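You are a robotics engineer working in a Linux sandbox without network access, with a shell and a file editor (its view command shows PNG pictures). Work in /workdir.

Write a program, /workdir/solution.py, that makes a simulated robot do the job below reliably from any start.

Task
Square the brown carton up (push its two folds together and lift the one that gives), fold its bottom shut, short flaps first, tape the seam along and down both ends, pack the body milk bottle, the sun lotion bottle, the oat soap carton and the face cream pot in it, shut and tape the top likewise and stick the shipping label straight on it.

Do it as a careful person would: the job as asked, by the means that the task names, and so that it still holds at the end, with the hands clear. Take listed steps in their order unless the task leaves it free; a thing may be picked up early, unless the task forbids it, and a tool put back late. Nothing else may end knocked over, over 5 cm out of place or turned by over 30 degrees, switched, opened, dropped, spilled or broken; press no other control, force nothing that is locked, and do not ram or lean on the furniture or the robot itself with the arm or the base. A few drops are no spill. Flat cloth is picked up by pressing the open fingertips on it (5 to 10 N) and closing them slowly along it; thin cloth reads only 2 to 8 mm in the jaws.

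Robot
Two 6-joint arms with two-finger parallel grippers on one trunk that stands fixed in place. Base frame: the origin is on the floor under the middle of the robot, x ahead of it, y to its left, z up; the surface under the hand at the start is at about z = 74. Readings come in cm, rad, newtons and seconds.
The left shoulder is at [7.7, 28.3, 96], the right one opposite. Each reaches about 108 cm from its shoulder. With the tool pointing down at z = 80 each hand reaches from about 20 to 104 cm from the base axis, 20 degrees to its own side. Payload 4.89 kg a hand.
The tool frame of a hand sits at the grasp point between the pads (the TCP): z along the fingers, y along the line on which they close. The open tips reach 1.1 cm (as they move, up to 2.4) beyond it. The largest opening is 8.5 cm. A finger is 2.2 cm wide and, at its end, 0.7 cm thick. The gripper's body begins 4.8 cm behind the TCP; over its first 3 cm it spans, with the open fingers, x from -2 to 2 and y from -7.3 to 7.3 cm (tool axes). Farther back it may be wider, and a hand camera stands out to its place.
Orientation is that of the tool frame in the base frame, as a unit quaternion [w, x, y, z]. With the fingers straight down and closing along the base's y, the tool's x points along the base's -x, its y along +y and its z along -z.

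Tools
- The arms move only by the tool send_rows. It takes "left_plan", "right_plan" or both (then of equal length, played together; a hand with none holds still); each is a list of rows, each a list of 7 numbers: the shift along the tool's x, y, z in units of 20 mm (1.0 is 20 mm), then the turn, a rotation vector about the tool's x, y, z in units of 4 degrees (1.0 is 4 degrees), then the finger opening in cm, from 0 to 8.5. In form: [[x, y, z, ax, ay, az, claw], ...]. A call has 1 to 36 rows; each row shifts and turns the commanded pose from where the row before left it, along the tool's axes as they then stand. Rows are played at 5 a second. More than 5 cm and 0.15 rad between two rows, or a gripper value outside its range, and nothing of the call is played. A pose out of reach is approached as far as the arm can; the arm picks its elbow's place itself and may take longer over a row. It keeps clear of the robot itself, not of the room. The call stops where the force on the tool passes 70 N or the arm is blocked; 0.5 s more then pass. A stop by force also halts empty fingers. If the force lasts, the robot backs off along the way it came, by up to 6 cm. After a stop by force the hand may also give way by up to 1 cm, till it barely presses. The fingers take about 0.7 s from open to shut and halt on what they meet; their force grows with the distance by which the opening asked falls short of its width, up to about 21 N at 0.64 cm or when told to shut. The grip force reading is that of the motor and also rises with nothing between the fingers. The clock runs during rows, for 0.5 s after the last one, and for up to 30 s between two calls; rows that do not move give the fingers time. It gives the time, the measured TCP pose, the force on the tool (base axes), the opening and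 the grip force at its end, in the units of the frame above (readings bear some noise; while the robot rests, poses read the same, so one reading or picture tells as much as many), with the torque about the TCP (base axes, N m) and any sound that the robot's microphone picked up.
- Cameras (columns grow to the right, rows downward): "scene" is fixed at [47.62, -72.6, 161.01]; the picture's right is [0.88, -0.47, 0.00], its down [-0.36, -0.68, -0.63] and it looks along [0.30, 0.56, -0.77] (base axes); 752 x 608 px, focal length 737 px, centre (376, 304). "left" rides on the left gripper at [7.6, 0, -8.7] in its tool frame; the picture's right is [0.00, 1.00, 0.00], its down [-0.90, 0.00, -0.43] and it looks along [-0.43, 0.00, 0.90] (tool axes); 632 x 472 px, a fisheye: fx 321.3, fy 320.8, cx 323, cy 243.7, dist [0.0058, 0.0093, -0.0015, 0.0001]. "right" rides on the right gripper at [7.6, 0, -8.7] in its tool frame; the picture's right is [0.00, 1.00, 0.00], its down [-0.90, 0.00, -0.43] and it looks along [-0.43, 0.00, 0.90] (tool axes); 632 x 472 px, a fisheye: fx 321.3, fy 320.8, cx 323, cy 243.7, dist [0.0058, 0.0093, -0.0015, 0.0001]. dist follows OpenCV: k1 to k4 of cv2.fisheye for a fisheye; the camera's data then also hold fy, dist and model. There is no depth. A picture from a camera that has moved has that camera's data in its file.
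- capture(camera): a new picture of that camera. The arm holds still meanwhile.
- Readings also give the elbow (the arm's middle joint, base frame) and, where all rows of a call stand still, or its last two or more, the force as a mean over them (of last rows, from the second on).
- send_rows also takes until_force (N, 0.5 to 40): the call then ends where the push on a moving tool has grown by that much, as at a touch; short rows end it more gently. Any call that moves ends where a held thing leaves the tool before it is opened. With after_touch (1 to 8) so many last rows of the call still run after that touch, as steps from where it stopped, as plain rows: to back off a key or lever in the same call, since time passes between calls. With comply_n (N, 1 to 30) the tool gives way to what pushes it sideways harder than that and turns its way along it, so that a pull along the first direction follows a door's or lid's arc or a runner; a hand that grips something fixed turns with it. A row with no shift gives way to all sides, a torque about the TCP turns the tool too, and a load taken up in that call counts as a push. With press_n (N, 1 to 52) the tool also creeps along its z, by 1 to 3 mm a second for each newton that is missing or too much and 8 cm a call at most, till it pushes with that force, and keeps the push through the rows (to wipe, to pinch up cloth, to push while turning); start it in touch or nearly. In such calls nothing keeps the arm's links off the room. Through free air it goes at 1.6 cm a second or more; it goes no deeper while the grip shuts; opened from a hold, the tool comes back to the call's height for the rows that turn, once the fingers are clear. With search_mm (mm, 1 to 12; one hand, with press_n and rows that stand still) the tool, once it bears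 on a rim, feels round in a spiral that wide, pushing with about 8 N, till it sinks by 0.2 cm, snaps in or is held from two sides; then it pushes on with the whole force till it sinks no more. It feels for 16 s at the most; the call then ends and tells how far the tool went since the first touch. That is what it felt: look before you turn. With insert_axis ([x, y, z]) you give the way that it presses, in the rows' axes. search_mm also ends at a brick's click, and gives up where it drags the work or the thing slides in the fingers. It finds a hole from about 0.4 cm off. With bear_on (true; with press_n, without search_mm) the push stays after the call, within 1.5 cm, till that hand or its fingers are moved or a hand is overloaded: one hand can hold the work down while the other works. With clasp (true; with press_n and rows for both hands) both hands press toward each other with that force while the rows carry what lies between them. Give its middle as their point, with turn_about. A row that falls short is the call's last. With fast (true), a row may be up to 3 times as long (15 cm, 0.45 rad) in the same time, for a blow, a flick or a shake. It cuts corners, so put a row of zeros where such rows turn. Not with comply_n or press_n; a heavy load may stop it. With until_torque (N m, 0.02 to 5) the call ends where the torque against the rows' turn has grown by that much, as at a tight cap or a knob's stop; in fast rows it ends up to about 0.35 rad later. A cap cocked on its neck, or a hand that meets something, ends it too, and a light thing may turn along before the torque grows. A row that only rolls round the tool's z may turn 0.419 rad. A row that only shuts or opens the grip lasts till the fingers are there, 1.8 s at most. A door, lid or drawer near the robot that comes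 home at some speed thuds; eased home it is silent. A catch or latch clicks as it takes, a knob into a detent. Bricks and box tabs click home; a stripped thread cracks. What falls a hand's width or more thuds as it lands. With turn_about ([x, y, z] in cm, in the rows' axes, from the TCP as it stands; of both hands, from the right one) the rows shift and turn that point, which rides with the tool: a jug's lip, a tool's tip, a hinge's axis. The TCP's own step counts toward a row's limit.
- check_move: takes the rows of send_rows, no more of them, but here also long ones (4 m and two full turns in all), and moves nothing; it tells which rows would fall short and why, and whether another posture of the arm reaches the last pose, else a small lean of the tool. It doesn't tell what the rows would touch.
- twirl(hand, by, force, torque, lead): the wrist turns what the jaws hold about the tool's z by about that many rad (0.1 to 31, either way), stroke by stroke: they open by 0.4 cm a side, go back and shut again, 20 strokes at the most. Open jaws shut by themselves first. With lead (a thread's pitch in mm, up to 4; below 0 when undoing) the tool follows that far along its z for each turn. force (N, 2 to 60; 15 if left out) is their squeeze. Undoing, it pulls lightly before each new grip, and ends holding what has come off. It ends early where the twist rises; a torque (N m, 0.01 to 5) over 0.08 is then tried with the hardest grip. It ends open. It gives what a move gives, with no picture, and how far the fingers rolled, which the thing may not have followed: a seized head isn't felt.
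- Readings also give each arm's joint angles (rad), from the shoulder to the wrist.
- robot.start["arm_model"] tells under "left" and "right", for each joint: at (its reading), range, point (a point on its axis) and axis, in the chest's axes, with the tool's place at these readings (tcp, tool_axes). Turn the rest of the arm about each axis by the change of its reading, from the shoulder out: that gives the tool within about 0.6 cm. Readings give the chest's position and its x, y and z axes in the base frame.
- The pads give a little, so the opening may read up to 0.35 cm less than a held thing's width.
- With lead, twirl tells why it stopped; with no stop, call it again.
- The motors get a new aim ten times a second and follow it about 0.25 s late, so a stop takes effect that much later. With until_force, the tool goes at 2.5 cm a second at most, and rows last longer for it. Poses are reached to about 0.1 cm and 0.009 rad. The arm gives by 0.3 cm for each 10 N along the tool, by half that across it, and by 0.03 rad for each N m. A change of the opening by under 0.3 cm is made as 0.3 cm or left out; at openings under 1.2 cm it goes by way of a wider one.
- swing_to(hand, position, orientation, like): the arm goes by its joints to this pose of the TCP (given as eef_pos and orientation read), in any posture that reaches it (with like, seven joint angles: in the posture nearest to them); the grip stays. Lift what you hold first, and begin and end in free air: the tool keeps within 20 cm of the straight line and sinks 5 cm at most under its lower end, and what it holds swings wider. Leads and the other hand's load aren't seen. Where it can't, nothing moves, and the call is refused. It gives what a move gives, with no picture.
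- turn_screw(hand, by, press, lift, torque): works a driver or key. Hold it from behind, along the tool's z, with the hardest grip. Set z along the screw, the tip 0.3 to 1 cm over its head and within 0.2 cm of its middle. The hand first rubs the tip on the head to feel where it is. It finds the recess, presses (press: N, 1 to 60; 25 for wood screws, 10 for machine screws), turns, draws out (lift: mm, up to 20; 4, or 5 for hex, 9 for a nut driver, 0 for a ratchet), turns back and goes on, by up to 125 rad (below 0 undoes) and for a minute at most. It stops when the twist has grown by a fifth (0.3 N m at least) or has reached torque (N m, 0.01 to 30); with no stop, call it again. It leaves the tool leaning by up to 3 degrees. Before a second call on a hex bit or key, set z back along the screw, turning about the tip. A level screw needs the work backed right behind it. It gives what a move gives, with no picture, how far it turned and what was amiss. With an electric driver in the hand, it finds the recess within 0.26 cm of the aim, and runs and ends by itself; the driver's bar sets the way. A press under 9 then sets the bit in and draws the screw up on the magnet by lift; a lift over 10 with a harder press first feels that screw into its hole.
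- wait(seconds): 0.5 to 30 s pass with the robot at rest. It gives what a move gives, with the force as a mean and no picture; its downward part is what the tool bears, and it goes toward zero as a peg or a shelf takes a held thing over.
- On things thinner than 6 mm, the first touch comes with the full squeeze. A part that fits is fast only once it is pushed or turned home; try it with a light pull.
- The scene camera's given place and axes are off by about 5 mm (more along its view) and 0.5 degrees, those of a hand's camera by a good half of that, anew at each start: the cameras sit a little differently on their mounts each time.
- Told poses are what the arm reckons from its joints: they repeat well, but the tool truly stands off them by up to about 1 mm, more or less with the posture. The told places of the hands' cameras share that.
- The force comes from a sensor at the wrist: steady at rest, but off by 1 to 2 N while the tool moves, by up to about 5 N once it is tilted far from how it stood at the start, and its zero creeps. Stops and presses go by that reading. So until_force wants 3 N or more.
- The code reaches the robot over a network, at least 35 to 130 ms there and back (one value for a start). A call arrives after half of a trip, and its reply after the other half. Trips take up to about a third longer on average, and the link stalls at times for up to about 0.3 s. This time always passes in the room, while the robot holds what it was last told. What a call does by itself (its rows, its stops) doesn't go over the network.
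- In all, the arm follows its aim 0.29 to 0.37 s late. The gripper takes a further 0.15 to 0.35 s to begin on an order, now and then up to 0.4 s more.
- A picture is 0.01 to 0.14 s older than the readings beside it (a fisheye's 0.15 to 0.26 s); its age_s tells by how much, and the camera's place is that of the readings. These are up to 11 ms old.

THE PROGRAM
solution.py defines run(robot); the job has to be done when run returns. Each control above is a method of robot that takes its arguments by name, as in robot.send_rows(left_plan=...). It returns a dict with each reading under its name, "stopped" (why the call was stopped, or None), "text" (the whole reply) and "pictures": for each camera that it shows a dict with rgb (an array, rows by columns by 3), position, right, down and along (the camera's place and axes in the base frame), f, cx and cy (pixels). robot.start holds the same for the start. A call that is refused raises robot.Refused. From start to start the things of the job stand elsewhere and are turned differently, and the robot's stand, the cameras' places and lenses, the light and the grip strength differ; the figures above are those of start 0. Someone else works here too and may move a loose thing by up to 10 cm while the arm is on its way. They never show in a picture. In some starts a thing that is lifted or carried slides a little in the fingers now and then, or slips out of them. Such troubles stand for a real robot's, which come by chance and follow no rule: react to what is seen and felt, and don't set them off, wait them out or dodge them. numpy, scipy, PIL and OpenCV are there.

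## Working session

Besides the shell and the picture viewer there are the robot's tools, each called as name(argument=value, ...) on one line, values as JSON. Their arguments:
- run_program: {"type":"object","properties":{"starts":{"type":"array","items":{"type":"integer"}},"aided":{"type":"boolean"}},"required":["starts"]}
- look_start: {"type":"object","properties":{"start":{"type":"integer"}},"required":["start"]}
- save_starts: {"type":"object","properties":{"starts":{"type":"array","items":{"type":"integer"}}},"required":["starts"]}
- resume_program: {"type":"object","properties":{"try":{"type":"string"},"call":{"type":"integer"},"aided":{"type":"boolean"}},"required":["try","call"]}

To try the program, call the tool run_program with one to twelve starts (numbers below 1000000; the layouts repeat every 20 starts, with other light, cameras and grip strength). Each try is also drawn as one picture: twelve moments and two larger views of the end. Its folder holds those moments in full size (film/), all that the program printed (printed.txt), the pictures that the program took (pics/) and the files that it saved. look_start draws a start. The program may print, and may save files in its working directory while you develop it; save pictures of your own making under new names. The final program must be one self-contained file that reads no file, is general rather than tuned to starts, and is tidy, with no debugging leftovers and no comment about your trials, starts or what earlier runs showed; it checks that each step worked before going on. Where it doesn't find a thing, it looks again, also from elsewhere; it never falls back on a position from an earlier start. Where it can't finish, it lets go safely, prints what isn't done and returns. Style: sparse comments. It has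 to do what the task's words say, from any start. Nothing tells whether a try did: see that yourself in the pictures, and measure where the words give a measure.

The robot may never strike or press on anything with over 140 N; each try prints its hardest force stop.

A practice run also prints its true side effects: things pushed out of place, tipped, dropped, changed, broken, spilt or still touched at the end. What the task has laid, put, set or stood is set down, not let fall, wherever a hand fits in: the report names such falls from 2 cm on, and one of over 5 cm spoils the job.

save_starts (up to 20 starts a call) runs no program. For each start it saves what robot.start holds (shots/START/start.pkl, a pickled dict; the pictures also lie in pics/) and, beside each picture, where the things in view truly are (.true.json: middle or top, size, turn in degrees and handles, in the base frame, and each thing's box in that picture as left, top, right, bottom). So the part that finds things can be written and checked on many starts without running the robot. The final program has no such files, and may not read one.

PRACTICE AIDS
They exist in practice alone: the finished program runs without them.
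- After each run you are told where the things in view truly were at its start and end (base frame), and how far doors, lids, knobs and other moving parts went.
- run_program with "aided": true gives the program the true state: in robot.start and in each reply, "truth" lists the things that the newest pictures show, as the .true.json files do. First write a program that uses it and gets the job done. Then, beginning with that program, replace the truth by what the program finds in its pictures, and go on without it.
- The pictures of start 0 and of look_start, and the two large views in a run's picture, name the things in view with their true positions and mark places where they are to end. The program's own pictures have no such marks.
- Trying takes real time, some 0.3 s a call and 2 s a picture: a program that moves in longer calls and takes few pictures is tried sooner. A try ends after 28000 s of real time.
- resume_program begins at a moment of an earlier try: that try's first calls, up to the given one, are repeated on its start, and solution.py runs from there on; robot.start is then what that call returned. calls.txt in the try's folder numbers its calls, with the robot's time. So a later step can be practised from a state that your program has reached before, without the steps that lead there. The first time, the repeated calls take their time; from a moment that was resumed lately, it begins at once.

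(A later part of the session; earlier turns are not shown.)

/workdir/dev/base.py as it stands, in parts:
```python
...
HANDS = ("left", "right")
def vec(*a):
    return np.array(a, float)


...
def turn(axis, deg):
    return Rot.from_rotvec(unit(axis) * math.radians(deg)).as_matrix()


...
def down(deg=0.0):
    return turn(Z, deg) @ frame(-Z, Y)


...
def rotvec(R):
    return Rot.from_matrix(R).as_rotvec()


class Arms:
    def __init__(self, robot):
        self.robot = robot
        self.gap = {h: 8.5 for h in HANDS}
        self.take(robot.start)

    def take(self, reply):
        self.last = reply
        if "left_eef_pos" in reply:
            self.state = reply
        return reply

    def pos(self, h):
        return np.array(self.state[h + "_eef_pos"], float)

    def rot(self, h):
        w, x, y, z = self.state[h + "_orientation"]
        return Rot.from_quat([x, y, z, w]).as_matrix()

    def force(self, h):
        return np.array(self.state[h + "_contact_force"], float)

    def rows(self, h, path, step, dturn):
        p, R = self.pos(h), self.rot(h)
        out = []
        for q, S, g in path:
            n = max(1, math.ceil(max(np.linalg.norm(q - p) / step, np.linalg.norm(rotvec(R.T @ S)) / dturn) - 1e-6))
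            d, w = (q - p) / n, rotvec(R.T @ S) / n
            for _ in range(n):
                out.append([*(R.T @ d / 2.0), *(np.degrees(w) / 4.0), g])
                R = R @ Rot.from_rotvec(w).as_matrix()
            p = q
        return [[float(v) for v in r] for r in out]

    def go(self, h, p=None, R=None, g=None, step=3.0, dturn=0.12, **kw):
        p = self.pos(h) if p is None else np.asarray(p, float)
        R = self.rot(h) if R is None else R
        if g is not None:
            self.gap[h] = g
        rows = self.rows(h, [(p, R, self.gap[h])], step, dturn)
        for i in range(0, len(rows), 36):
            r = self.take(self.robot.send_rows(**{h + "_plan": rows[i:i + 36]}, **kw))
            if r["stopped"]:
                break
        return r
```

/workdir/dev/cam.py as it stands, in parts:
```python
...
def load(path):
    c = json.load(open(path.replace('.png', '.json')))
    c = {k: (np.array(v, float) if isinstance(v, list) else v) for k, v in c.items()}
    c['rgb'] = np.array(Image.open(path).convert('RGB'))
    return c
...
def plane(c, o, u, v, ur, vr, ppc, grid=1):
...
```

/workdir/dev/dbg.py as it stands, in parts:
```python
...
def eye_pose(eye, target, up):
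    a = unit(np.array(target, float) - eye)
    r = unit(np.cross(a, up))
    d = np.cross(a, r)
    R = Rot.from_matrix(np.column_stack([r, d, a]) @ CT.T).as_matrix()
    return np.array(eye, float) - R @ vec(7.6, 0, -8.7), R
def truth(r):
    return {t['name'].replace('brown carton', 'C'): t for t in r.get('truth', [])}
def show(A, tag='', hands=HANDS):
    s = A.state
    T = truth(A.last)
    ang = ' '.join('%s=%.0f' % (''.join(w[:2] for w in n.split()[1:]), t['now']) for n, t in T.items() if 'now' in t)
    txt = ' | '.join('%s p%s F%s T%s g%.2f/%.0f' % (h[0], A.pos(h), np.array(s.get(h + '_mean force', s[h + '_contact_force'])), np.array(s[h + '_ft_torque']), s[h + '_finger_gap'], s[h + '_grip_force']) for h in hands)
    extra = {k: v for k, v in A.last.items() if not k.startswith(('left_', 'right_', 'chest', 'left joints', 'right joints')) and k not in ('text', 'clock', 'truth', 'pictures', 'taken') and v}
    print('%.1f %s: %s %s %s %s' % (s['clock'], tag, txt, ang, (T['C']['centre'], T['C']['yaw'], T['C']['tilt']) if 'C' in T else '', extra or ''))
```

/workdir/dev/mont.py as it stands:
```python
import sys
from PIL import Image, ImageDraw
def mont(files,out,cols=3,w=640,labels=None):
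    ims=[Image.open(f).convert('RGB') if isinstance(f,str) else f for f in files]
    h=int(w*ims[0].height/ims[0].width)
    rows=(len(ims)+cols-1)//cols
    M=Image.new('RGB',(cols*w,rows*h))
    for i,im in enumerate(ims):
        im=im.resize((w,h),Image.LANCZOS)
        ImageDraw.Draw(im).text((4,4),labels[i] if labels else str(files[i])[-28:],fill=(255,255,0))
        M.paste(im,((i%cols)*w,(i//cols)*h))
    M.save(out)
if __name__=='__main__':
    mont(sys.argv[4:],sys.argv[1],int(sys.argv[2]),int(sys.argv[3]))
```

View /workdir/view/a.png

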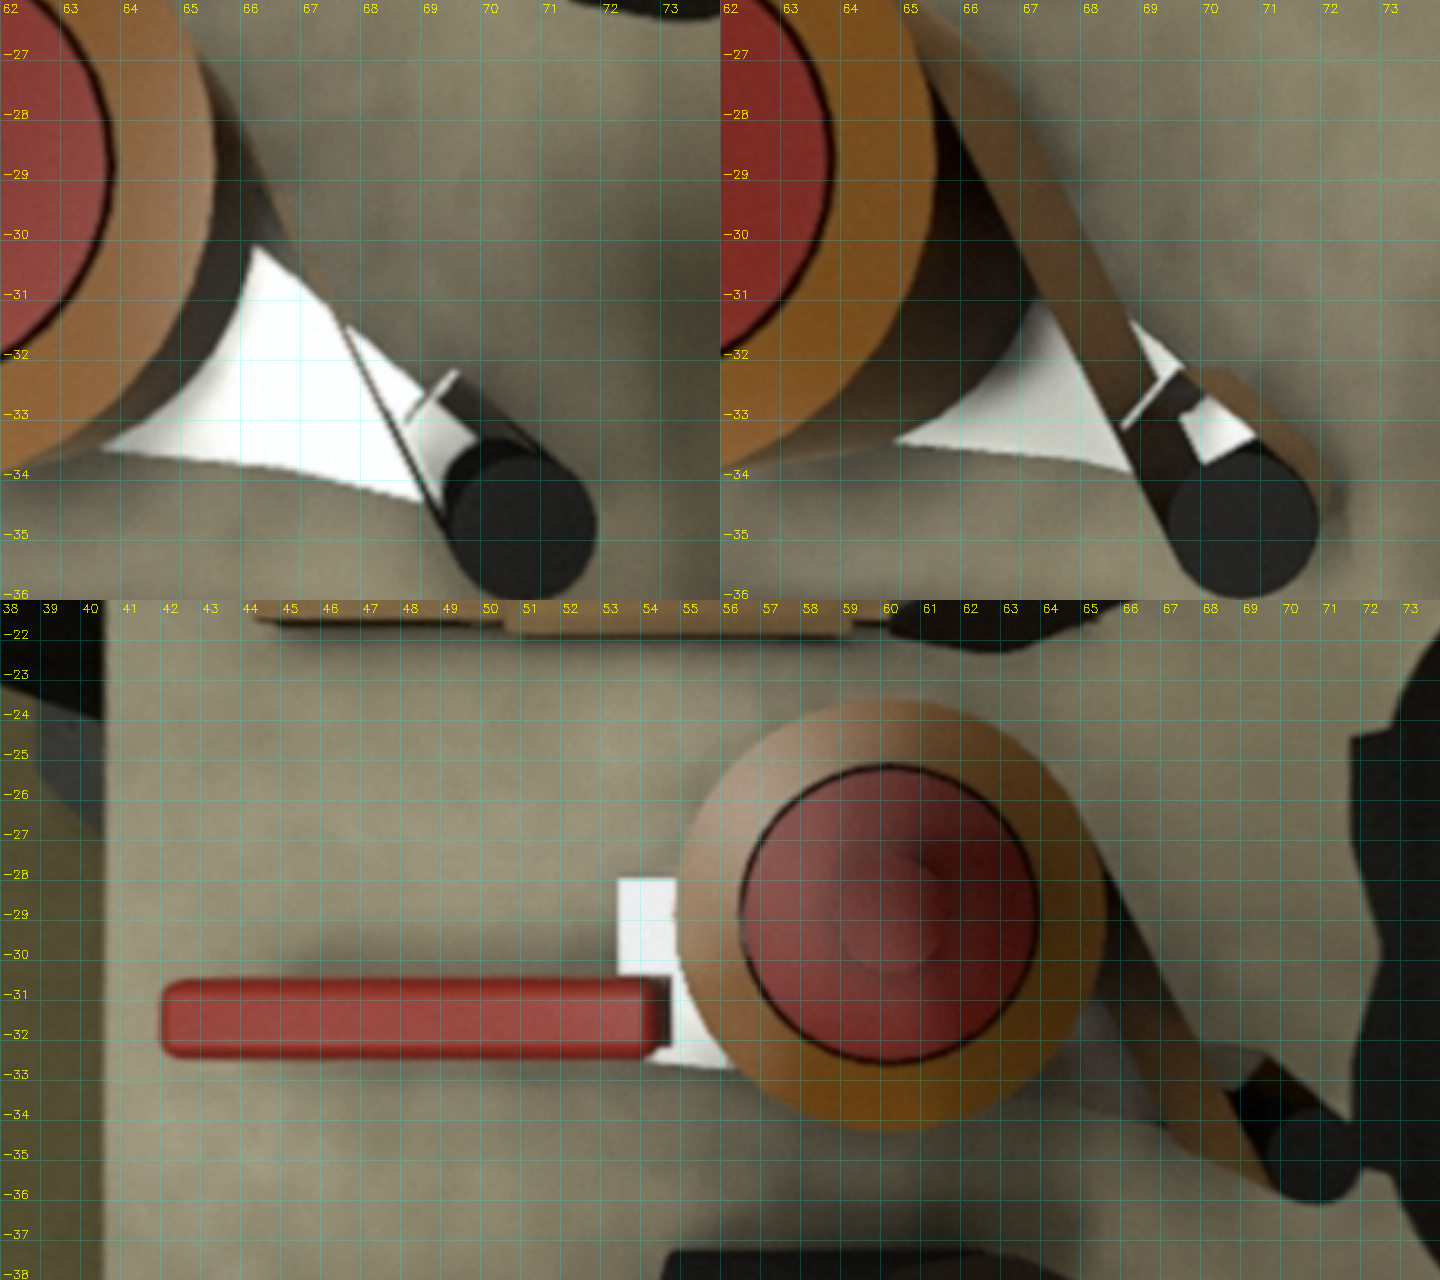

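```bash
cd /workdir; python3 - <<'E'
s=open('dev/base.py').read()
s=s[:s.index('class Arms')]
s+='''class Arms:
    """Both arms, with the commanded poses kept track of."""

    def __init__(self, robot):
        self.robot = robot
        self.take(robot.start)
        self.gap = {h: min(8.5, self.state[h + "_finger_gap"]) for h in HANDS}
        self.gap = {h: 0.0 if self.state[h + "_grip_force"] > 15 else g for h, g in self.gap.items()}
        self.aim = {h: (self.pos(h), self.rot(h)) for h in HANDS}

    def take(self, reply):
        self.last = reply
        if "left_eef_pos" in reply:
            self.state = reply
        return reply

    def pos(self, h):
        return np.array(self.state[h + "_eef_pos"], float)

    def rot(self, h):
        w, x, y, z = self.state[h + "_orientation"]
        return Rot.from_quat([x, y, z, w]).as_matrix()

    def force(self, h):
        return np.array(self.state.get(h + "_mean force", self.state[h + "_contact_force"]), float)

    def sync(self, h):
        self.aim[h] = (self.pos(h) - self.force(h) / 25.0 * (np.linalg.norm(self.force(h)) > 6), self.rot(h))

    def play(self, paths, step=3.0, dturn=0.12, **kw):
        """paths: per hand a list of (position, axes, opening), all lists of one length; None keeps a value."""
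        cur = {h: (*self.aim[h], self.gap[h]) for h in paths}
        rows, poses = {h: [] for h in paths}, {h: [] for h in paths}
        for k in range(len(next(iter(paths.values())))):
            goal = {h: [c if w is None else w for c, w in zip(cur[h], (*paths[h][k], None, None))] for h in paths}
            n = 1
            for h in paths:
                far = np.linalg.norm(goal[h][0] - cur[h][0]) / step
                n = max(n, math.ceil(max(far, np.linalg.norm(rotvec(cur[h][1].T @ goal[h][1])) / dturn) - 1e-3))
            for h in paths:
                p, R, _ = cur[h]
                d, w = (goal[h][0] - p) / n, rotvec(R.T @ goal[h][1]) / n
                for _ in range(n):
                    rows[h].append([float(v) for v in (*(R.T @ d / 2.0), *(np.degrees(w) / 4.0), goal[h][2])])
                    p, R = p + d, R @ Rot.from_rotvec(w).as_matrix()
                    poses[h].append((p, R))
                cur[h] = (p, R, goal[h][2])
        total = len(next(iter(rows.values())))
        size = math.ceil(total / math.ceil(total / 36))
        for i in range(0, total, size):
            r = self.take(self.robot.send_rows(**{h + "_plan": rows[h][i:i + size] for h in paths}, **kw))
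            cut = r["stopped"] or any("out of reach" in key for key in r)
            for h in paths:
                self.aim[h], self.gap[h] = poses[h][i:i + size][-1], rows[h][i:i + size][-1][6]
                if cut:
                    self.sync(h)
            if cut:
                break
        return r

    def go(self, h, p=None, R=None, g=None, **kw):
        return self.play({h: [(p, R, g)]}, **kw)

    def by(self, h, d, **kw):
        return self.go(h, self.aim[h][0] + d, **kw)

    def wait(self, seconds=0.5):
        return self.take(self.robot.wait(seconds=seconds))


def tip_len(gap):
    """How far the fingertips reach beyond the TCP."""
    return float(np.interp(gap, [0, 2, 4, 6, 7.5, 8.5], [2.45, 2.42, 2.22, 1.87, 1.47, 1.12]))


def at_tip(point, R, gap=0.0, x=0.0, y=0.0):
    """TCP position that puts a point of the fingertips' end face at the given place."""
    return np.asarray(point, float) - R @ vec(x, y, tip_len(gap))
'''
open('dev/base.py','w').write(s)
E
cat > dev/t3.py <<'E'
def run(robot):
    A = Arms(robot)
    # look at the other gripper
    A.play({'left': [(vec(55,20,100), down(0), 8.5)], 'right': [(vec(55,-20,105), down(0), 0.0)]})
    p, R = eye_pose(vec(55,-5,112), vec(55,20,108), Z)
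    A.go('right', vec(50,-12,100), turn(X, 35) @ down(90)); show(A)
    robot.capture(camera='right')
    A.go('left', g=0.0); robot.capture(camera='right')
    A.go('left', R=down(-90), g=8.5); robot.capture(camera='right')
    A.go('left', g=0.0); robot.capture(camera='right')
    A.go('left', g=4.0); robot.capture(camera='right')
    G = 5.0
    RL = turn(X, -25) @ down(-90)
    RR = down(90)
    print(RL, RR)
    yl, yr, x0 = 17.2, -19.8, 54.8
    pl = at_tip(vec(x0, yl + 1.5, 74.15), RL, G, x=1.1)
    pr = at_tip(vec(x0, yr - 1.0, 74.15), RR, G, x=-1.1)
    A.play({'left': [(pl + 10*Z, RL, G), (pl,)], 'right': [(vec(x0, yr - 2.1, 95), RR, G), (pr,)]}, step=2); show(A, 'down')
    A.by('left', -Y*0.6); show(A, 'left in')
    A.by('right', Y*3, until_force=4, step=0.3); show(A, 'touch')
    robot.capture(camera='scene')
    for i in range(3):
        A.by('right', Y*0.15); show(A, 'push')
    p0 = A.aim['right'][0]
    for th in (4, 7, 10, 15, 20, 30, 45, 60, 75, 90):
        t = math.radians(th)
        A.go('right', p0 + vec(0, 15*(1-math.cos(t)), 15*math.sin(t) - 15*math.sin(math.radians(2))), step=1); show(A, 'arc %d' % th)
        if th in (15, 45, 90): robot.capture(camera='scene')
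    A.by('right', -Y*8, step=1); show(A, 'release')
    A.wait(2); show(A)
    robot.capture(camera='scene')
E
cat dev/base.py dev/dbg.py dev/t3.py > solution.py
cat > dev/last.sh <<'E'
d=$(ls -d runs/* | tail -1); echo $d; cut -c1-${W:-260} $d/printed.txt | tail -n ${N:-80}
f=$(ls $d/pics/*.png | grep -v '/000_' | tail -n ${K:-12}); [ -n "$f" ] && python3 dev/mont.py view/a.png ${C:-4} ${S:-480} $f
E
```

```text
(no output)
```

run_program(starts=[8], aided=true)

```text
start 8: the program ran to its end; ended at 45 s after 34 calls; force stops 0; side effects: ship goods was pushed out of place; carton left is still touched; picture: runs/004_start8/film.png
truly, at the start (base frame, cm): brown carton middle [54.8, 6.2, 74.2], turned -90.0 degrees; body milk bottle middle [70.2, 44.4, 75.7], turned -35.0 degrees; brown carton inside top [50.3, 6.2, 81.8], turned -90.0 degrees; sun lotion bottle middle [77.1, 39.6, 75.7], turned -35.0 degrees; oat soap carton middle [62.2, 32.8, 75.9], turned -35.0 degrees; face cream pot middle [69.1, 28.0, 76.4], turned -35.0 degrees; shipping label middle [56.3, -44.0, 81.5], turned -90.0 degrees; brown carton back wall middle [54.8, -8.8, 75.1], turned to 178.0 degrees (shut 90.0, open 0.0); brown carton right wall middle [54.8, -12.3, 74.4], turned to 2.0 degrees (shut 90.0, open 0.0); brown carton back top flap middle [63.7, -8.8, 75.1], turned to 0.0 degrees (shut 90.0, open 0.0); brown carton back bottom flap middle [45.9, -8.8, 75.1], turned to 0.0 degrees (shut 90.0, open 0.0); brown carton right top flap middle [63.3, -12.3, 74.4], turned to -0.0 degrees (shut 90.0, open 0.0); brown carton right bottom flap middle [46.3, -12.3, 74.4], turned to -0.0 degrees (shut 90.0, open 0.0); yellow kit tray middle [69.9, 36.6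, 74.9], turned -35.0 degrees; red tape gun middle [56.8, -29.5, 76.9], turned 0.0 degrees; brown carton front top flap middle [63.7, 6.2, 74.2], turned to 0.0 degrees (shut 90.0, open 0.0)
truly, at the end (base frame, cm): brown carton middle [54.9, 15.7, 74.2], turned -90.0 degrees; body milk bottle middle [71.2, 49.6, 75.7], turned -32.0 degrees; brown carton inside top [50.4, 15.8, 81.8], turned -90.0 degrees; sun lotion bottle middle [78.3, 45.2, 75.7], turned -32.0 degrees; oat soap carton middle [63.8, 37.8, 75.9], turned -32.0 degrees; face cream pot middle [70.8, 33.3, 76.4], turned -32.0 degrees; shipping label middle [56.3, -44.0, 81.5], turned -90.0 degrees; brown carton left wall middle [54.9, 19.2, 74.8], turned to 2.0 degrees (shut 90.0, open 0.0); brown carton left bottom flap middle [46.4, 19.3, 74.9], turned to -1.2 degrees (shut 90.0, open 0.0); brown carton left top flap middle [63.4, 19.2, 74.9], turned to -1.2 degrees (shut 90.0, open 0.0); brown carton front bottom flap middle [46.0, 15.8, 74.3], turned to 1.2 degrees (shut 90.0, open 0.0); brown carton front top flap middle [63.8, 15.7, 74.3], turned to 1.2 degrees (shut 90.0, open 0.0); brown carton back wall middle [54.8, 0.7, 75.1], turned to 178.0 degrees (shut 90.0, open 0.0); brown carton right wall middle [54.8, -2.8, 74.4], turned to 2.0 degrees (shut 90.0, open 0.0); brown carton back bottom flap middle [45.9, 0.8, 75.1], turned to 0.3 degrees (shut 90.0, open 0.0); brown carton back top flap middle [63.7, 0.7, 75.1], turned to 0.3 degrees (shut 90.0, open 0.0)
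truly, parts that move: brown carton back wall turns from 90 (shut) to 0 (open) degrees: 178 at the start, 178 to 178 on the way, 178 at the end; brown carton right wall turns from 90 (shut) to 0 (open) degrees: 2 at the start, 2 to 2 on the way, 2 at the end; brown carton back top flap turns from 90 (shut) to 0 (open) degrees: 0 at the start, 0 to 0.3 on the way, 0.3 at the end; brown carton back bottom flap turns from 90 (shut) to 0 (open) degrees: 0 at the start, 0 to 0.3 on the way, 0.3 at the end; brown carton right top flap turns from 90 (shut) to 0 (open) degrees: -0 at the start, -0 to -0 on the way, -0 at the end; brown carton right bottom flap turns from 90 (shut) to 0 (open) degrees: -0 at the start, -0 to -0 on the way, -0 at the end; brown carton front top flap turns from 90 (shut) to 0 (open) degrees: 0 at the start, -0.9 to 1.2 on the way, 1.2 at the end; brown carton left wall turns from 90 (shut) to 0 (open) degrees: 2 at the start, 2 to 2.1 on the way, 2 at the end
0.03 -0.04] g4.96/0 lewa=2 riwa=2 lebofl=0 letofl=0 ritofl=-0 bawa=178 ribofl=-0 frbofl=0 ([54.8, 6.6, 75.2], -90.0, 5) 
31.0 arc 20: l p[54.77 18.3  76.75] F[-0.1  7.9  4.4] T[-0.07  0.02 -0.03] g5.04/1 | r p[ 54.81 -20.03  80.77] F[-0.1 -9.4  0.2] T[-0.13 -0.04 -0.06] g4.96/0 lewa=2 riwa=2 lebofl=0 letofl=0 ritofl=-0 bawa=178 ribofl=-0 frbofl=0 ([54.8, 6.8, 75.5], -90.0, 7) 
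32.4 arc 30: l p[54.79 18.45 76.87] F[-0.2 11.4  7.7] T[ 0.21  0.02 -0.04] g5.04/2 | r p[ 54.86 -19.04  83.3 ] F[  0.3 -15.9   2.5] T[-0.21  0.   -0.04] g4.96/0 lewa=2 riwa=2 lebofl=0 letofl=0 ritofl=-0 bawa=178 ribofl=-0 frbofl=0 ([54.8, 7.5, 76.3], -90.0, 11) 
34.0 arc 45: l p[54.87 18.62 77.18] F[ 0.4 17.4 14.9] T[ 0.27  0.08 -0.03] g5.16/6 | r p[ 54.9  -16.96  86.51] F[ -0.3 -25.5   6.1] T[-0.31  0.   -0.01] g4.96/0 lewa=2 riwa=2 lebofl=0 letofl=0 ritofl=-0 ribofl=-0 bawa=178 frbofl=0 frtofl=0 ([54.9, 8.9, 77.2], -90.0, 16) 
35.8 arc 60: l p[55.   18.7  77.49] F[ 0.8 19.7 21.9] T[ 0.14 -0.06  0.04] g5.44/12 | r p[ 54.82 -14.14  89.02] F[ -1.1 -34.2   9.1] T[-0.26  0.   -0.1 ] g5.00/2 lewa=2 riwa=2 letofl=0 lebofl=0 frtofl=-1 frbofl=0 ritofl=-0 ribofl=-0 bawa=178 ([54.9, 11.1, 78.0], -90.0, 20) 
38.1 arc 75: l p[54.82 18.46 76.91] F[ 0.4 13.5  9.7] T[-0.09  0.06 -0.11] g6.84/10 | r p[ 54.83 -10.    90.23] F[ -0.8 -19.    4.2] T[-0.18 -0.07 -0.08] g4.96/0 lewa=2 lebofl=0 letofl=0 riwa=2 frbofl=-0 frtofl=-1 ritofl=-0 ribofl=-0 bawa=178 ([54.8, 14.9, 78.3], -90.0, 22) 
39.7 arc 90: l p[55.   19.28 77.72] F[-1.6 42.1 28.1] T[-0.59  0.19 -0.35] g6.92/10 | r p[54.98 -7.31 91.06] F[  0.  -57.2  12.3] T[-0.76  0.04  0.13] g5.00/1 lewa=2 letofl=1 lebofl=1 riwa=2 frtofl=-1 frbofl=-1 ritofl=-0 ribofl=-0 bawa=178 ([54.9, 17.3, 78.6], -90.0, 24) 
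42.2 release: l p[54.74 18.05 76.78] F[0.  0.9 3.4] T[-0.1  -0.01  0.  ] g5.20/0 | r p[ 54.82 -10.76  90.62] F[ 0.1  0.1 -0.1] T[-0.02  0.03  0.01] g4.96/0 lewa=2 lebofl=-1 letofl=-1 frbofl=1 frtofl=1 bawa=178 riwa=2 babofl=0 batofl=0 ([54.9, 15.7, 74.2], -90.0, 0) {'stopped': 'stopped in row 6 (left hand): the held thing left the tool; the commanded pose is now the measured one', 'stopped in row 6 (left hand)': 'the held thing left the tool; the commanded pose is now the measured one'}
44.8 : l p[54.75 18.05 76.82] F[-0.11  0.98  3.82] T[-0.07 -0.07  0.01] g5.16/0 | r p[ 54.82 -10.75  90.61] F[-0.14  0.18 -0.15] T[-0.05  0.01 -0.01] g4.96/0 lewa=2 lebofl=-1 letofl=-1 frbofl=1 frtofl=1 bawa=178 riwa=2 babofl=0 batofl=0 ([54.9, 15.7, 74.2], -90.0, 0)
```

```bash
cd /workdir; bash dev/last.sh
```

```text
runs/004_start8
5.6 : l p[54.94 20.03 99.98] F[-0.1 -0.1  0.5] T[-0.01  0.    0.  ] g8.52/0 | r p[ 49.95 -12.04 100.01] F[ 0.9  0.3 -0.1] T[-0.02  0.07  0.1 ] g0.00/31 babofl=0 bawa=178 ribofl=-0 riwa=2 lewa=2 letofl=0 lebofl=0 batofl=0 ritofl=-0 ([54.8, 6.2, 74.2], -90.0, 0)
[[-0.    1.    0.  ]
 [ 0.91  0.   -0.42]
 [-0.42 -0.   -0.91]] [[-0. -1.  0.]
 [-1.  0.  0.]
 [ 0.  0. -1.]]
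19.6 down: l p[54.77 18.57 76.45] F[0.4 0.2 0.8] T[-0.01  0.05  0.  ] g5.00/0 | r p[ 54.79 -21.86  76.2 ] F[ 0.3 -0.2 -0.1] T[0.02 0.04 0.02] g4.96/0 lewa=2 riwa=2 lebofl=0 letofl=0 ribofl=-0 ritofl=-0 bawa=178 frbofl=0 ([54.8, 6.2, 74.2], -90.0, 0) 
20.6 left in: l p[54.72 18.02 76.51] F[0.7 1.1 1.3] T[-0.06  0.05 -0.02] g5.00/0 | r p[ 54.79 -21.86  76.2 ] F[ 0.2 -0.1  0.1] T[0.02 0.03 0.01] g4.96/0 lewa=2 riwa=2 lebofl=0 letofl=0 ritofl=-0 ribofl=-0 bawa=178 frbofl=0 ([54.8, 6.0, 74.2], -90.0, 0) 
22.3 touch: l p[54.75 18.1  76.59] F[0.8 1.2 1.5] T[-0.1   0.04 -0.03] g5.00/1 | r p[ 54.83 -21.06  76.2 ] F[-0.1 -0.3 -0.1] T[ 0.03 -0.01  0.  ] g4.96/0 lewa=2 riwa=2 lebofl=0 letofl=0 ritofl=-0 bawa=178 ribofl=-0 frbofl=0 ([54.8, 6.2, 74.2], -90.0, 0) {'stop
23.5 push: l p[54.74 18.1  76.59] F[0.5 1.1 1.3] T[-0.08  0.04 -0.03] g5.00/0 | r p[ 54.8  -20.9   76.22] F[-0.3 -1.1  0. ] T[ 0.06 -0.03 -0.02] g4.96/0 lewa=2 riwa=2 lebofl=0 letofl=0 bawa=178 ritofl=-0 ribofl=-0 frbofl=0 ([54.8, 6.2, 74.2], -90.0, 0) 
24.5 push: l p[54.74 18.12 76.59] F[0.4 1.9 1.4] T[-0.04  0.03 -0.01] g5.00/1 | r p[ 54.82 -20.85  76.22] F[-0.2 -3.3 -0.3] T[ 0.05 -0.04 -0.05] g4.96/0 lewa=2 riwa=2 lebofl=0 letofl=0 bawa=178 ritofl=-0 ribofl=-0 frbofl=0 ([54.8, 6.3, 74.2], -90.0, 0) 
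25.5 push: l p[54.75 18.15 76.62] F[0.2 3.6 2.1] T[-0.1   0.04 -0.03] g5.00/1 | r p[ 54.78 -20.74  76.19] F[ 0.  -4.6 -0.1] T[ 0.02 -0.01 -0.06] g4.96/0 lewa=2 riwa=2 lebofl=0 letofl=0 bawa=178 ritofl=-0 ribofl=-0 frbofl=0 ([54.8, 6.4, 74.2], -90.0, 0) 
26.5 arc 4: l p[54.73 18.17 76.61] F[0.1 4.3 2.7] T[-0.06  0.01 -0.01] g5.00/1 | r p[ 54.83 -20.64  76.71] F[ 0.2 -5.  -0.9] T[-0.05  0.01 -0.07] g4.96/0 lewa=2 riwa=2 lebofl=0 letofl=0 bawa=178 ritofl=-0 ribofl=-0 frbofl=0 ([54.8, 6.4, 74.3], -90.0, 1) 
27.5 arc 7: l p[54.73 18.19 76.63] F[-0.3  4.8  2.7] T[-0.1  -0.01  0.  ] g5.00/0 | r p[ 54.75 -20.58  77.5 ] F[ 0.  -4.3 -0.7] T[-0.08 -0.02 -0.08] g4.96/0 lewa=2 riwa=2 lebofl=0 letofl=0 ritofl=-0 bawa=178 ribofl=-0 frbofl=0 ([54.7, 6.5, 74.5], -90.0, 2) 
28.5 arc 10: l p[54.73 18.2  76.63] F[-0.4  5.3  3.1] T[-0.06  0.01 -0.02] g5.00/1 | r p[ 54.79 -20.53  78.28] F[ 0.2 -5.4 -0.9] T[-0.04  0.   -0.09] g4.96/0 lewa=2 riwa=2 lebofl=0 letofl=0 ritofl=-0 bawa=178 ribofl=-0 frbofl=0 ([54.8, 6.5, 74.8], -90.0, 3) 
29.7 arc 15: l p[54.73 18.26 76.68] F[-0.1  6.9  3.7] T[-0.06  0.01  0.  ] g5.00/1 | r p[ 54.82 -20.31  79.61] F[-0.3 -8.7 -0.3] T[-0.12 -0.03 -0.04] g4.96/0 lewa=2 riwa=2 lebofl=0 letofl=0 ritofl=-0 bawa=178 ribofl=-0 frbofl=0 ([54.8, 6.6, 75.2], -90.0, 5) 
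31.0 arc 20: l p[54.77 18.3  76.75] F[-0.1  7.9  4.4] T[-0.07  0.02 -0.03] g5.04/1 | r p[ 54.81 -20.03  80.77] F[-0.1 -9.4  0.2] T[-0.13 -0.04 -0.06] g4.96/0 lewa=2 riwa=2 lebofl=0 letofl=0 ritofl=-0 bawa=178 ribofl=-0 frbofl=0 ([54.8, 6.8, 75.5], -90.0, 7) 
32.4 arc 30: l p[54.79 18.45 76.87] F[-0.2 11.4  7.7] T[ 0.21  0.02 -0.04] g5.04/2 | r p[ 54.86 -19.04  83.3 ] F[  0.3 -15.9   2.5] T[-0.21  0.   -0.04] g4.96/0 lewa=2 riwa=2 lebofl=0 letofl=0 ritofl=-0 bawa=178 ribofl=-0 frbofl=0 ([54.8, 7.5, 76.3], -90.0, 11
34.0 arc 45: l p[54.87 18.62 77.18] F[ 0.4 17.4 14.9] T[ 0.27  0.08 -0.03] g5.16/6 | r p[ 54.9  -16.96  86.51] F[ -0.3 -25.5   6.1] T[-0.31  0.   -0.01] g4.96/0 lewa=2 riwa=2 lebofl=0 letofl=0 ritofl=-0 ribofl=-0 bawa=178 frbofl=0 frtofl=0 ([54.9, 8.9, 77.2], 
35.8 arc 60: l p[55.   18.7  77.49] F[ 0.8 19.7 21.9] T[ 0.14 -0.06  0.04] g5.44/12 | r p[ 54.82 -14.14  89.02] F[ -1.1 -34.2   9.1] T[-0.26  0.   -0.1 ] g5.00/2 lewa=2 riwa=2 letofl=0 lebofl=0 frtofl=-1 frbofl=0 ritofl=-0 ribofl=-0 bawa=178 ([54.9, 11.1, 78.0
38.1 arc 75: l p[54.82 18.46 76.91] F[ 0.4 13.5  9.7] T[-0.09  0.06 -0.11] g6.84/10 | r p[ 54.83 -10.    90.23] F[ -0.8 -19.    4.2] T[-0.18 -0.07 -0.08] g4.96/0 lewa=2 lebofl=0 letofl=0 riwa=2 frbofl=-0 frtofl=-1 ritofl=-0 ribofl=-0 bawa=178 ([54.8, 14.9, 78.
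39.7 arc 90: l p[55.   19.28 77.72] F[-1.6 42.1 28.1] T[-0.59  0.19 -0.35] g6.92/10 | r p[54.98 -7.31 91.06] F[  0.  -57.2  12.3] T[-0.76  0.04  0.13] g5.00/1 lewa=2 letofl=1 lebofl=1 riwa=2 frtofl=-1 frbofl=-1 ritofl=-0 ribofl=-0 bawa=178 ([54.9, 17.3, 78.6],
42.2 release: l p[54.74 18.05 76.78] F[0.  0.9 3.4] T[-0.1  -0.01  0.  ] g5.20/0 | r p[ 54.82 -10.76  90.62] F[ 0.1  0.1 -0.1] T[-0.02  0.03  0.01] g4.96/0 lewa=2 lebofl=-1 letofl=-1 frbofl=1 frtofl=1 bawa=178 riwa=2 babofl=0 batofl=0 ([54.9, 15.7, 74.2], -90.
44.8 : l p[54.75 18.05 76.82] F[-0.11  0.98  3.82] T[-0.07 -0.07  0.01] g5.16/0 | r p[ 54.82 -10.75  90.61] F[-0.14  0.18 -0.15] T[-0.05  0.01 -0.01] g4.96/0 lewa=2 lebofl=-1 letofl=-1 frbofl=1 frtofl=1 bawa=178 riwa=2 babofl=0 batofl=0 ([54.9, 15.7, 74.2], -9
```

View /workdir/view/a.png

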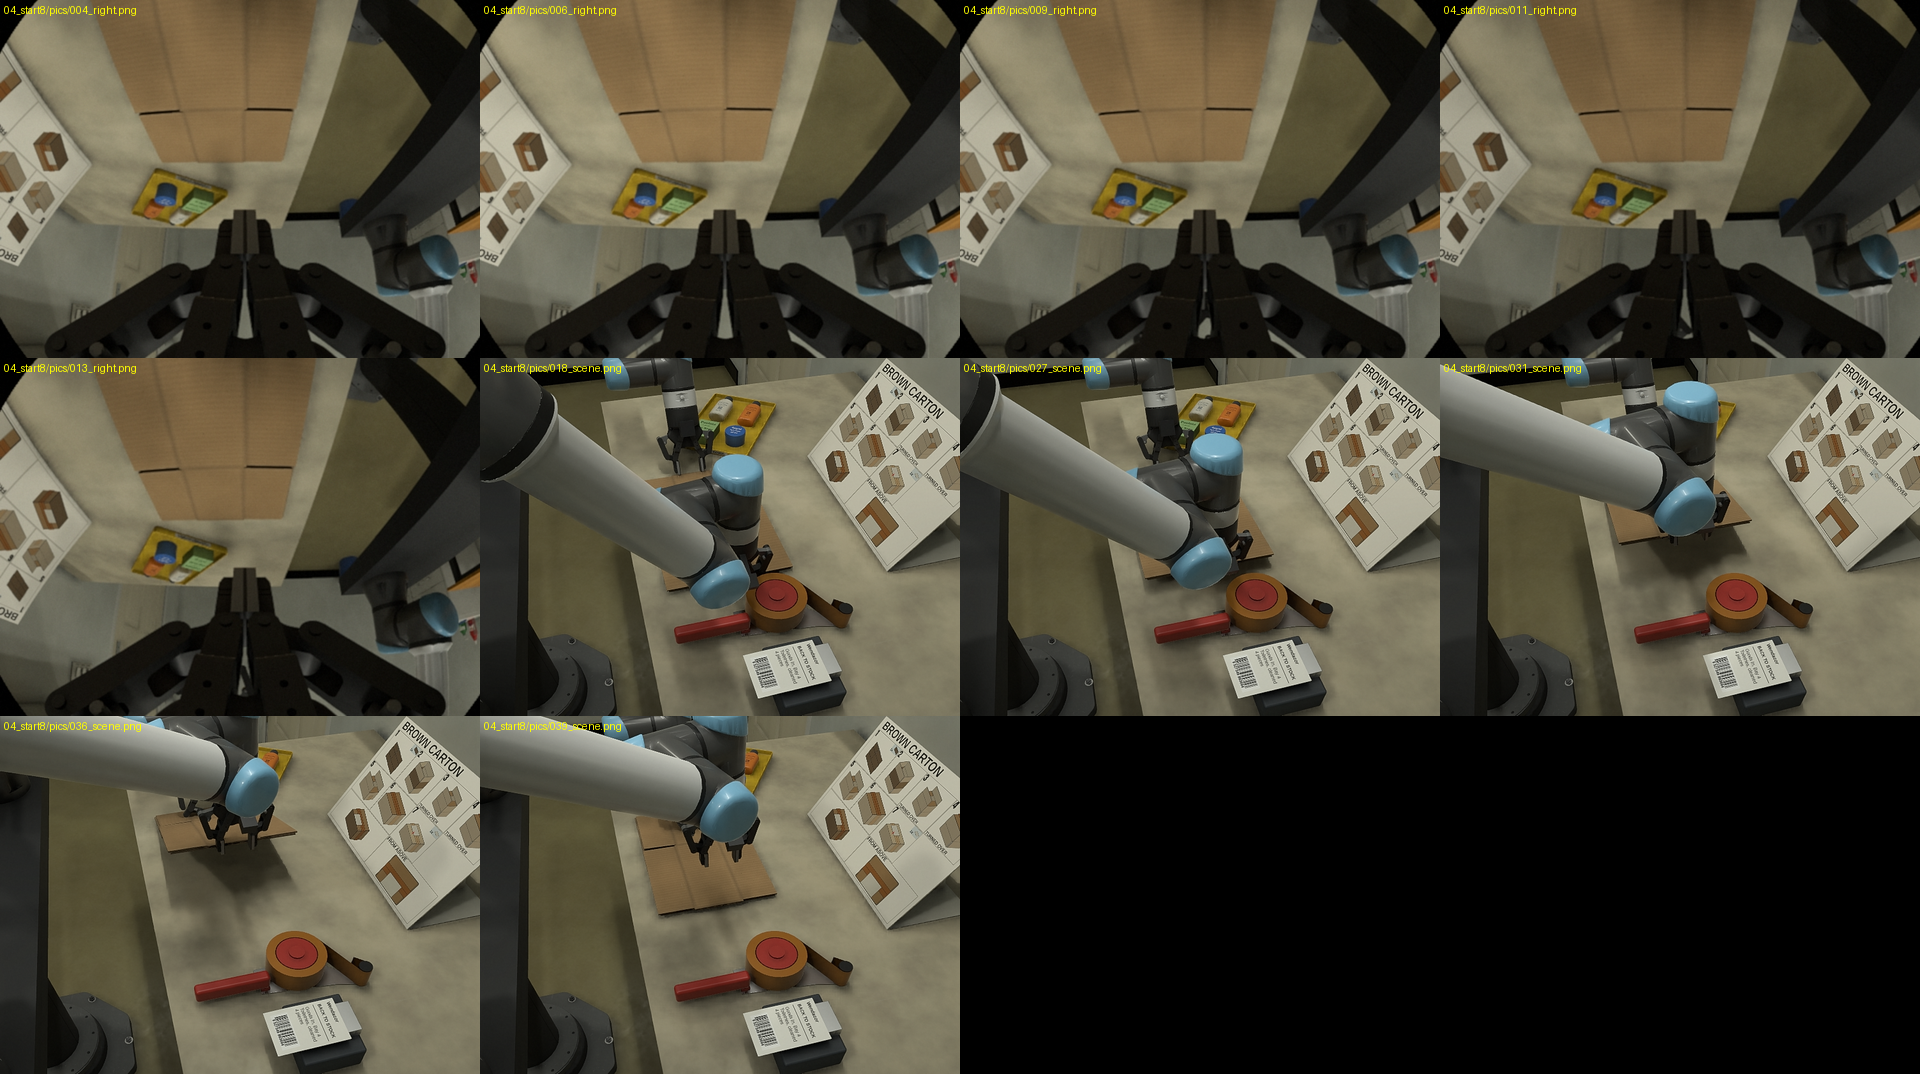

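```bash
cd /workdir; python3 - <<'E'
s=open('dev/dbg.py').read()
s=s[:s.index('def show')]
s+='''_LOG = open('log.txt', 'w')
def log(*a):
    print(*a, file=_LOG, flush=True)
_AB = {'C left wall': 'W', 'C right wall': 'Wr', 'C front bottom flap': 'Fb', 'C back bottom flap': 'Bb', 'C left bottom flap': 'Lb', 'C right bottom flap': 'Rb',
       'C front top flap': 'Ft', 'C back top flap': 'Bt', 'C left top flap': 'Lt', 'C right top flap': 'Rt'}
def f1(v):
    return '(' + ' '.join('%.1f' % x for x in v) + ')'
def show(A, tag='', hands=HANDS, tq=False):
    s = A.state
    T = truth(A.last)
    if 'C left wall' in T: T.pop('C right wall', None)
    ang = ' '.join('%s%.0f' % (a, T[n]['now']) for n, a in _AB.items() if n in T and (abs(T[n]['now']) > 1.5))
    txt = ' '.join('%s%s F%s%s g%.1f' % (h[0], f1(A.pos(h)), f1(A.force(h)), (' T' + str(s[h + '_ft_torque'])) if tq else '', s[h + '_finger_gap']) for h in hands)
    extra = [(str(v)[:70] if k == 'stopped' else k[:40] + ':' + str(v)[:110]) for k, v in A.last.items() if not k.startswith(('left_', 'right_', 'chest', 'left joints', 'right joints', 'stopped in')) and k not in ('text', 'clock', 'truth', 'pictures', 'taken') and v]
    log('%.0f %s: %s %s %s %s' % (s['clock'], tag, txt, ang, 'C%s%.0f/%.0f' % (f1(T['C']['centre']), T['C']['yaw'], T['C']['tilt']) if 'C' in T else '', extra or ''))
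'''
open('dev/dbg.py','w').write(s)
E
cat > dev/t3.py <<'E'
def run(robot):
    A = Arms(robot)
    A.play({'left': [(vec(55,25,100), down(-90), 8.5)], 'right': [(vec(55,-20,105), down(90), 8.5)]})
    A.go('right', vec(55,-3,106), turn(X, 85) @ down(90)); show(A)
    robot.capture(camera='right')
    A.go('left', R=down(0), g=0.0); robot.capture(camera='right')
    G = 5.0
    A.play({'left': [(vec(55,25,100), down(-90), G)], 'right': [(vec(55,-20,105), down(90), G)]})
    RL = down(-90)
    RR = down(90)
    yl, yr, x0 = 17.2, -19.8, 54.8
    pl = at_tip(vec(x0, yl + 1.0, 74.15), RL, G, x=-1.1)
    pr = at_tip(vec(x0, yr - 1.0, 74.15), RR, G, x=-1.1)
    A.play({'left': [(pl + 10*Z, RL, G), (pl,)], 'right': [(pr + 10*Z, RR, G), (pr,)]}, step=2); show(A, 'down')
    A.by('left', -Y*0.6); show(A, 'left in')
    A.by('right', Y*3, until_force=4, step=0.3); show(A, 'touch')
    for i in range(8):
        A.play({'left': [(A.aim['left'][0] - 0.15*Y,)], 'right': [(A.aim['right'][0] + 0.15*Y,)]}); show(A, 'push')
        if -A.force('right')[1] > 30: break
    for i in range(8):
        A.by('right', Z*0.4); show(A, 'lift')
    robot.capture(camera='scene')
E
cat dev/base.py dev/dbg.py dev/t3.py > solution.py
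cat > dev/last.sh <<'E'
d=$(ls -d runs/* | tail -1); echo $d; cut -c1-${W:-260} $d/log.txt | tail -n ${N:-80}
f=$(ls $d/pics/*.png | grep -v '/000_' | tail -n ${K:-12}); [ -n "$f" ] && python3 dev/mont.py view/a.png ${C:-4} ${S:-480} $f
E
```

```text
(no output)
```

run_program(starts=[8], aided=true)

```text
start 8: the program ran to its end; ended at 37 s after 25 calls; force stops 0; side effects: carton right is still touched; carton left is still touched; picture: runs/005_start8/film.png
truly, at the start (base frame, cm): brown carton middle [54.8, 6.2, 74.2], turned -90.0 degrees; body milk bottle middle [70.2, 44.4, 75.7], turned -35.0 degrees; brown carton inside top [50.3, 6.2, 81.8], turned -90.0 degrees; sun lotion bottle middle [77.1, 39.6, 75.7], turned -35.0 degrees; oat soap carton middle [62.2, 32.8, 75.9], turned -35.0 degrees; face cream pot middle [69.1, 28.0, 76.4], turned -35.0 degrees; shipping label middle [56.3, -44.0, 81.5], turned -90.0 degrees; brown carton back wall middle [54.8, -8.8, 75.1], turned to 178.0 degrees (shut 90.0, open 0.0); brown carton right wall middle [54.8, -12.3, 74.4], turned to 2.0 degrees (shut 90.0, open 0.0); brown carton back top flap middle [63.7, -8.8, 75.1], turned to 0.0 degrees (shut 90.0, open 0.0); brown carton back bottom flap middle [45.9, -8.8, 75.1], turned to 0.0 degrees (shut 90.0, open 0.0); brown carton right top flap middle [63.3, -12.3, 74.4], turned to -0.0 degrees (shut 90.0, open 0.0); brown carton right bottom flap middle [46.3, -12.3, 74.4], turned to -0.0 degrees (shut 90.0, open 0.0); yellow kit tray middle [69.9, 36.6, 74.9], turned -35.0 degrees; red tape gun middle [56.8, -29.5, 76.9], turned 0.0 degrees; brown carton front top flap middle [63.7, 6.2, 74.2], turned to 0.0 degrees (shut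 90.0, open 0.0)
truly, at the end (base frame, cm): brown carton middle [54.9, 6.5, 74.2], turned -90.0 degrees; body milk bottle middle [70.2, 44.4, 75.7], turned -35.0 degrees; brown carton inside top [50.4, 6.5, 81.8], turned -90.0 degrees; sun lotion bottle middle [77.1, 39.6, 75.7], turned -35.0 degrees; oat soap carton middle [62.2, 32.8, 75.9], turned -35.0 degrees; face cream pot middle [69.1, 28.0, 76.4], turned -35.0 degrees; shipping label middle [56.3, -44.0, 81.5], turned -90.0 degrees; brown carton left wall middle [54.9, 10.3, 76.4], turned to 14.6 degrees (shut 90.0, open 0.0); brown carton right wall middle [54.8, -11.8, 76.1], turned to 14.6 degrees (shut 90.0, open 0.0); red tape gun middle [56.8, -29.5, 76.9], turned 0.0 degrees; brown carton left bottom flap middle [46.4, 10.3, 76.4], turned to 0.0 degrees (shut 90.0, open 0.0); brown carton left top flap middle [63.4, 10.3, 76.4], turned to 0.0 degrees (shut 90.0, open 0.0); brown carton back wall middle [54.8, -8.0, 78.3], turned to 165.5 degrees (shut 90.0, open 0.0); brown carton right top flap middle [63.3, -11.8, 76.1], turned to -0.0 degrees (shut 90.0, open 0.0); brown carton right bottom flap middle [46.3, -11.8, 76.1], turned to -0.0 degrees (shut 90.0, open 0.0); brown carton back top flap middle [63.7, -8.0, 78.3], turned to 0.0 degrees (shut 90.0, open 0.0)
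truly, parts that move: brown carton back wall turns from 90 (shut) to 0 (open) degrees: 178 at the start, 165.5 to 178 on the way, 165.5 at the end; brown carton right wall turns from 90 (shut) to 0 (open) degrees: 2 at the start, 2 to 14.6 on the way, 14.6 at the end; brown carton back top flap turns from 90 (shut) to 0 (open) degrees: 0 at the start, 0 to 0 on the way, 0 at the end; brown carton back bottom flap turns from 90 (shut) to 0 (open) degrees: 0 at the start, 0 to 0 on the way, 0 at the end; brown carton right top flap turns from 90 (shut) to 0 (open) degrees: -0 at the start, -0 to -0 on the way, -0 at the end; brown carton right bottom flap turns from 90 (shut) to 0 (open) degrees: -0 at the start, -0 to -0 on the way, -0 at the end; brown carton front top flap turns from 90 (shut) to 0 (open) degrees: 0 at the start, 0 to 0 on the way, 0 at the end; brown carton left wall turns from 90 (shut) to 0 (open) degrees: 2 at the start, 2 to 14.6 on the way, 14.6 at the end
```

```bash
cd /workdir; C=3 S=632 bash dev/last.sh
```

```text
runs/005_start8
7 : l(55.0 25.0 100.0) F(-0.4 0.4 0.1) g8.5 r(55.0 -3.0 106.0) F(1.6 0.4 0.0) g8.5 W2 C(54.8 6.2 74.2)-90/0 
19 down: l(54.8 19.3 76.3) F(0.2 0.4 0.6) g5.0 r(54.8 -21.8 76.2) F(0.3 -0.2 0.2) g5.0 W2 C(54.8 6.2 74.2)-90/0 
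20 left in: l(54.8 18.7 76.3) F(0.0 -0.2 0.2) g5.0 r(54.8 -21.8 76.2) F(0.2 -0.3 0.1) g5.0 W2 C(54.8 6.2 74.2)-90/0 
22 touch: l(54.8 18.9 76.2) F(0.5 1.0 0.3) g5.0 r(54.8 -20.4 76.2) F(0.1 -0.3 -0.3) g5.0 W2 C(54.9 6.7 74.2)-90/0 ['stopped in row 8 (right hand): the force on the tool changed by as muc']
23 push: l(54.9 18.8 76.2) F(-0.2 4.1 0.2) g5.0 r(54.8 -20.4 76.2) F(0.1 -3.8 -0.3) g5.0 W2 C(54.9 6.7 74.2)-90/0 
24 push: l(54.8 18.8 76.2) F(0.6 9.7 0.5) g5.0 r(54.8 -20.4 76.2) F(0.2 -9.4 0.2) g5.0 W2 C(54.8 6.7 74.2)-90/0 
25 push: l(54.8 18.8 76.2) F(0.3 13.4 1.0) g5.0 r(54.8 -20.4 76.2) F(-0.1 -12.4 0.6) g5.0 W2 C(54.9 6.7 74.2)-90/0 
26 push: l(54.9 18.8 76.2) F(-0.7 19.6 1.4) g5.0 r(54.8 -20.4 76.2) F(0.3 -19.3 0.6) g5.0 W2 C(54.9 6.7 74.2)-90/0 
27 push: l(54.9 18.8 76.2) F(-0.8 23.0 1.7) g5.0 r(54.8 -20.4 76.2) F(-0.8 -22.3 0.7) g5.0 W2 C(54.9 6.7 74.2)-90/0 
28 push: l(54.9 18.7 76.2) F(0.2 26.0 1.7) g5.0 r(54.9 -20.4 76.2) F(-0.7 -25.9 0.9) g5.0 W2 C(54.9 6.7 74.2)-90/0 
29 push: l(54.9 18.7 76.3) F(0.8 31.9 1.8) g5.0 r(54.9 -20.3 76.2) F(-0.3 -32.7 1.2) g5.0 W2 C(54.9 6.7 74.2)-90/0 
30 lift: l(54.8 18.7 76.3) F(0.5 32.2 2.0) g5.0 r(54.9 -20.3 76.5) F(-0.2 -32.3 -0.1) g5.0 W3 C(54.9 6.7 74.2)-90/0 
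31 lift: l(54.8 18.7 76.3) F(0.5 31.5 1.8) g5.0 r(54.9 -20.3 77.0) F(-0.1 -29.8 0.5) g5.0 W5 C(54.9 6.7 74.2)-90/0 
32 lift: l(54.8 18.7 76.3) F(0.4 31.5 1.9) g5.0 r(54.9 -20.3 77.4) F(-0.3 -29.7 1.6) g5.0 W7 C(54.9 6.7 74.2)-90/0 
33 lift: l(54.8 18.7 76.3) F(0.3 31.2 1.7) g5.0 r(54.9 -20.3 77.8) F(-0.3 -29.2 1.8) g5.0 W8 C(54.9 6.7 74.2)-90/0 
34 lift: l(54.8 18.7 76.3) F(0.3 30.8 1.7) g5.0 r(54.9 -20.2 78.2) F(-0.6 -28.7 1.6) g5.0 W10 C(54.9 6.7 74.2)-90/0 
35 lift: l(54.8 18.6 76.3) F(0.1 29.1 1.6) g5.0 r(54.9 -20.2 78.6) F(-0.2 -26.8 1.8) g5.0 W11 C(54.9 6.6 74.2)-90/0 
36 lift: l(54.8 18.6 76.3) F(0.0 27.9 1.4) g5.0 r(54.9 -20.2 79.0) F(-0.3 -25.5 2.4) g5.0 W13 C(54.9 6.5 74.2)-90/0 
37 lift: l(54.8 18.6 76.3) F(0.0 27.2 1.3) g5.0 r(54.9 -20.1 79.4) F(-0.2 -24.8 2.8) g5.0 W15 C(54.9 6.5 74.2)-90/0 
```

View /workdir/view/a.png

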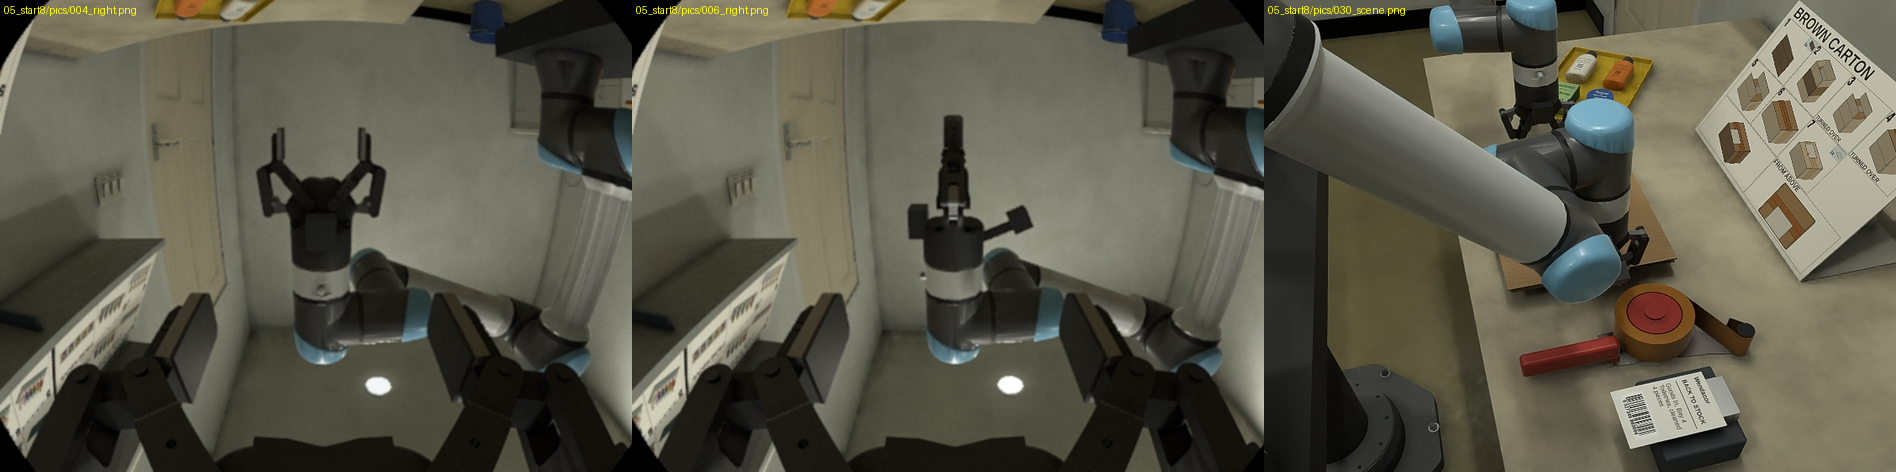

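```bash
cd /workdir; python3 - <<'E'
import sys; sys.path.insert(0,'dev')
from cam import *
a=load('runs/005_start8/pics/004_right.png'); b=load('runs/005_start8/pics/006_right.png')
ims=[plane(k,(55,25,100),(-1,0,0),(0,0,1),(-12,14),(-4,34),24,grid=2) for k in (a,b)]
im=np.hstack(ims); im=(255*(im/255.)**0.6).astype(np.uint8)
Image.fromarray(im).save('view/a.png')
E
```

```text
(no output)
```

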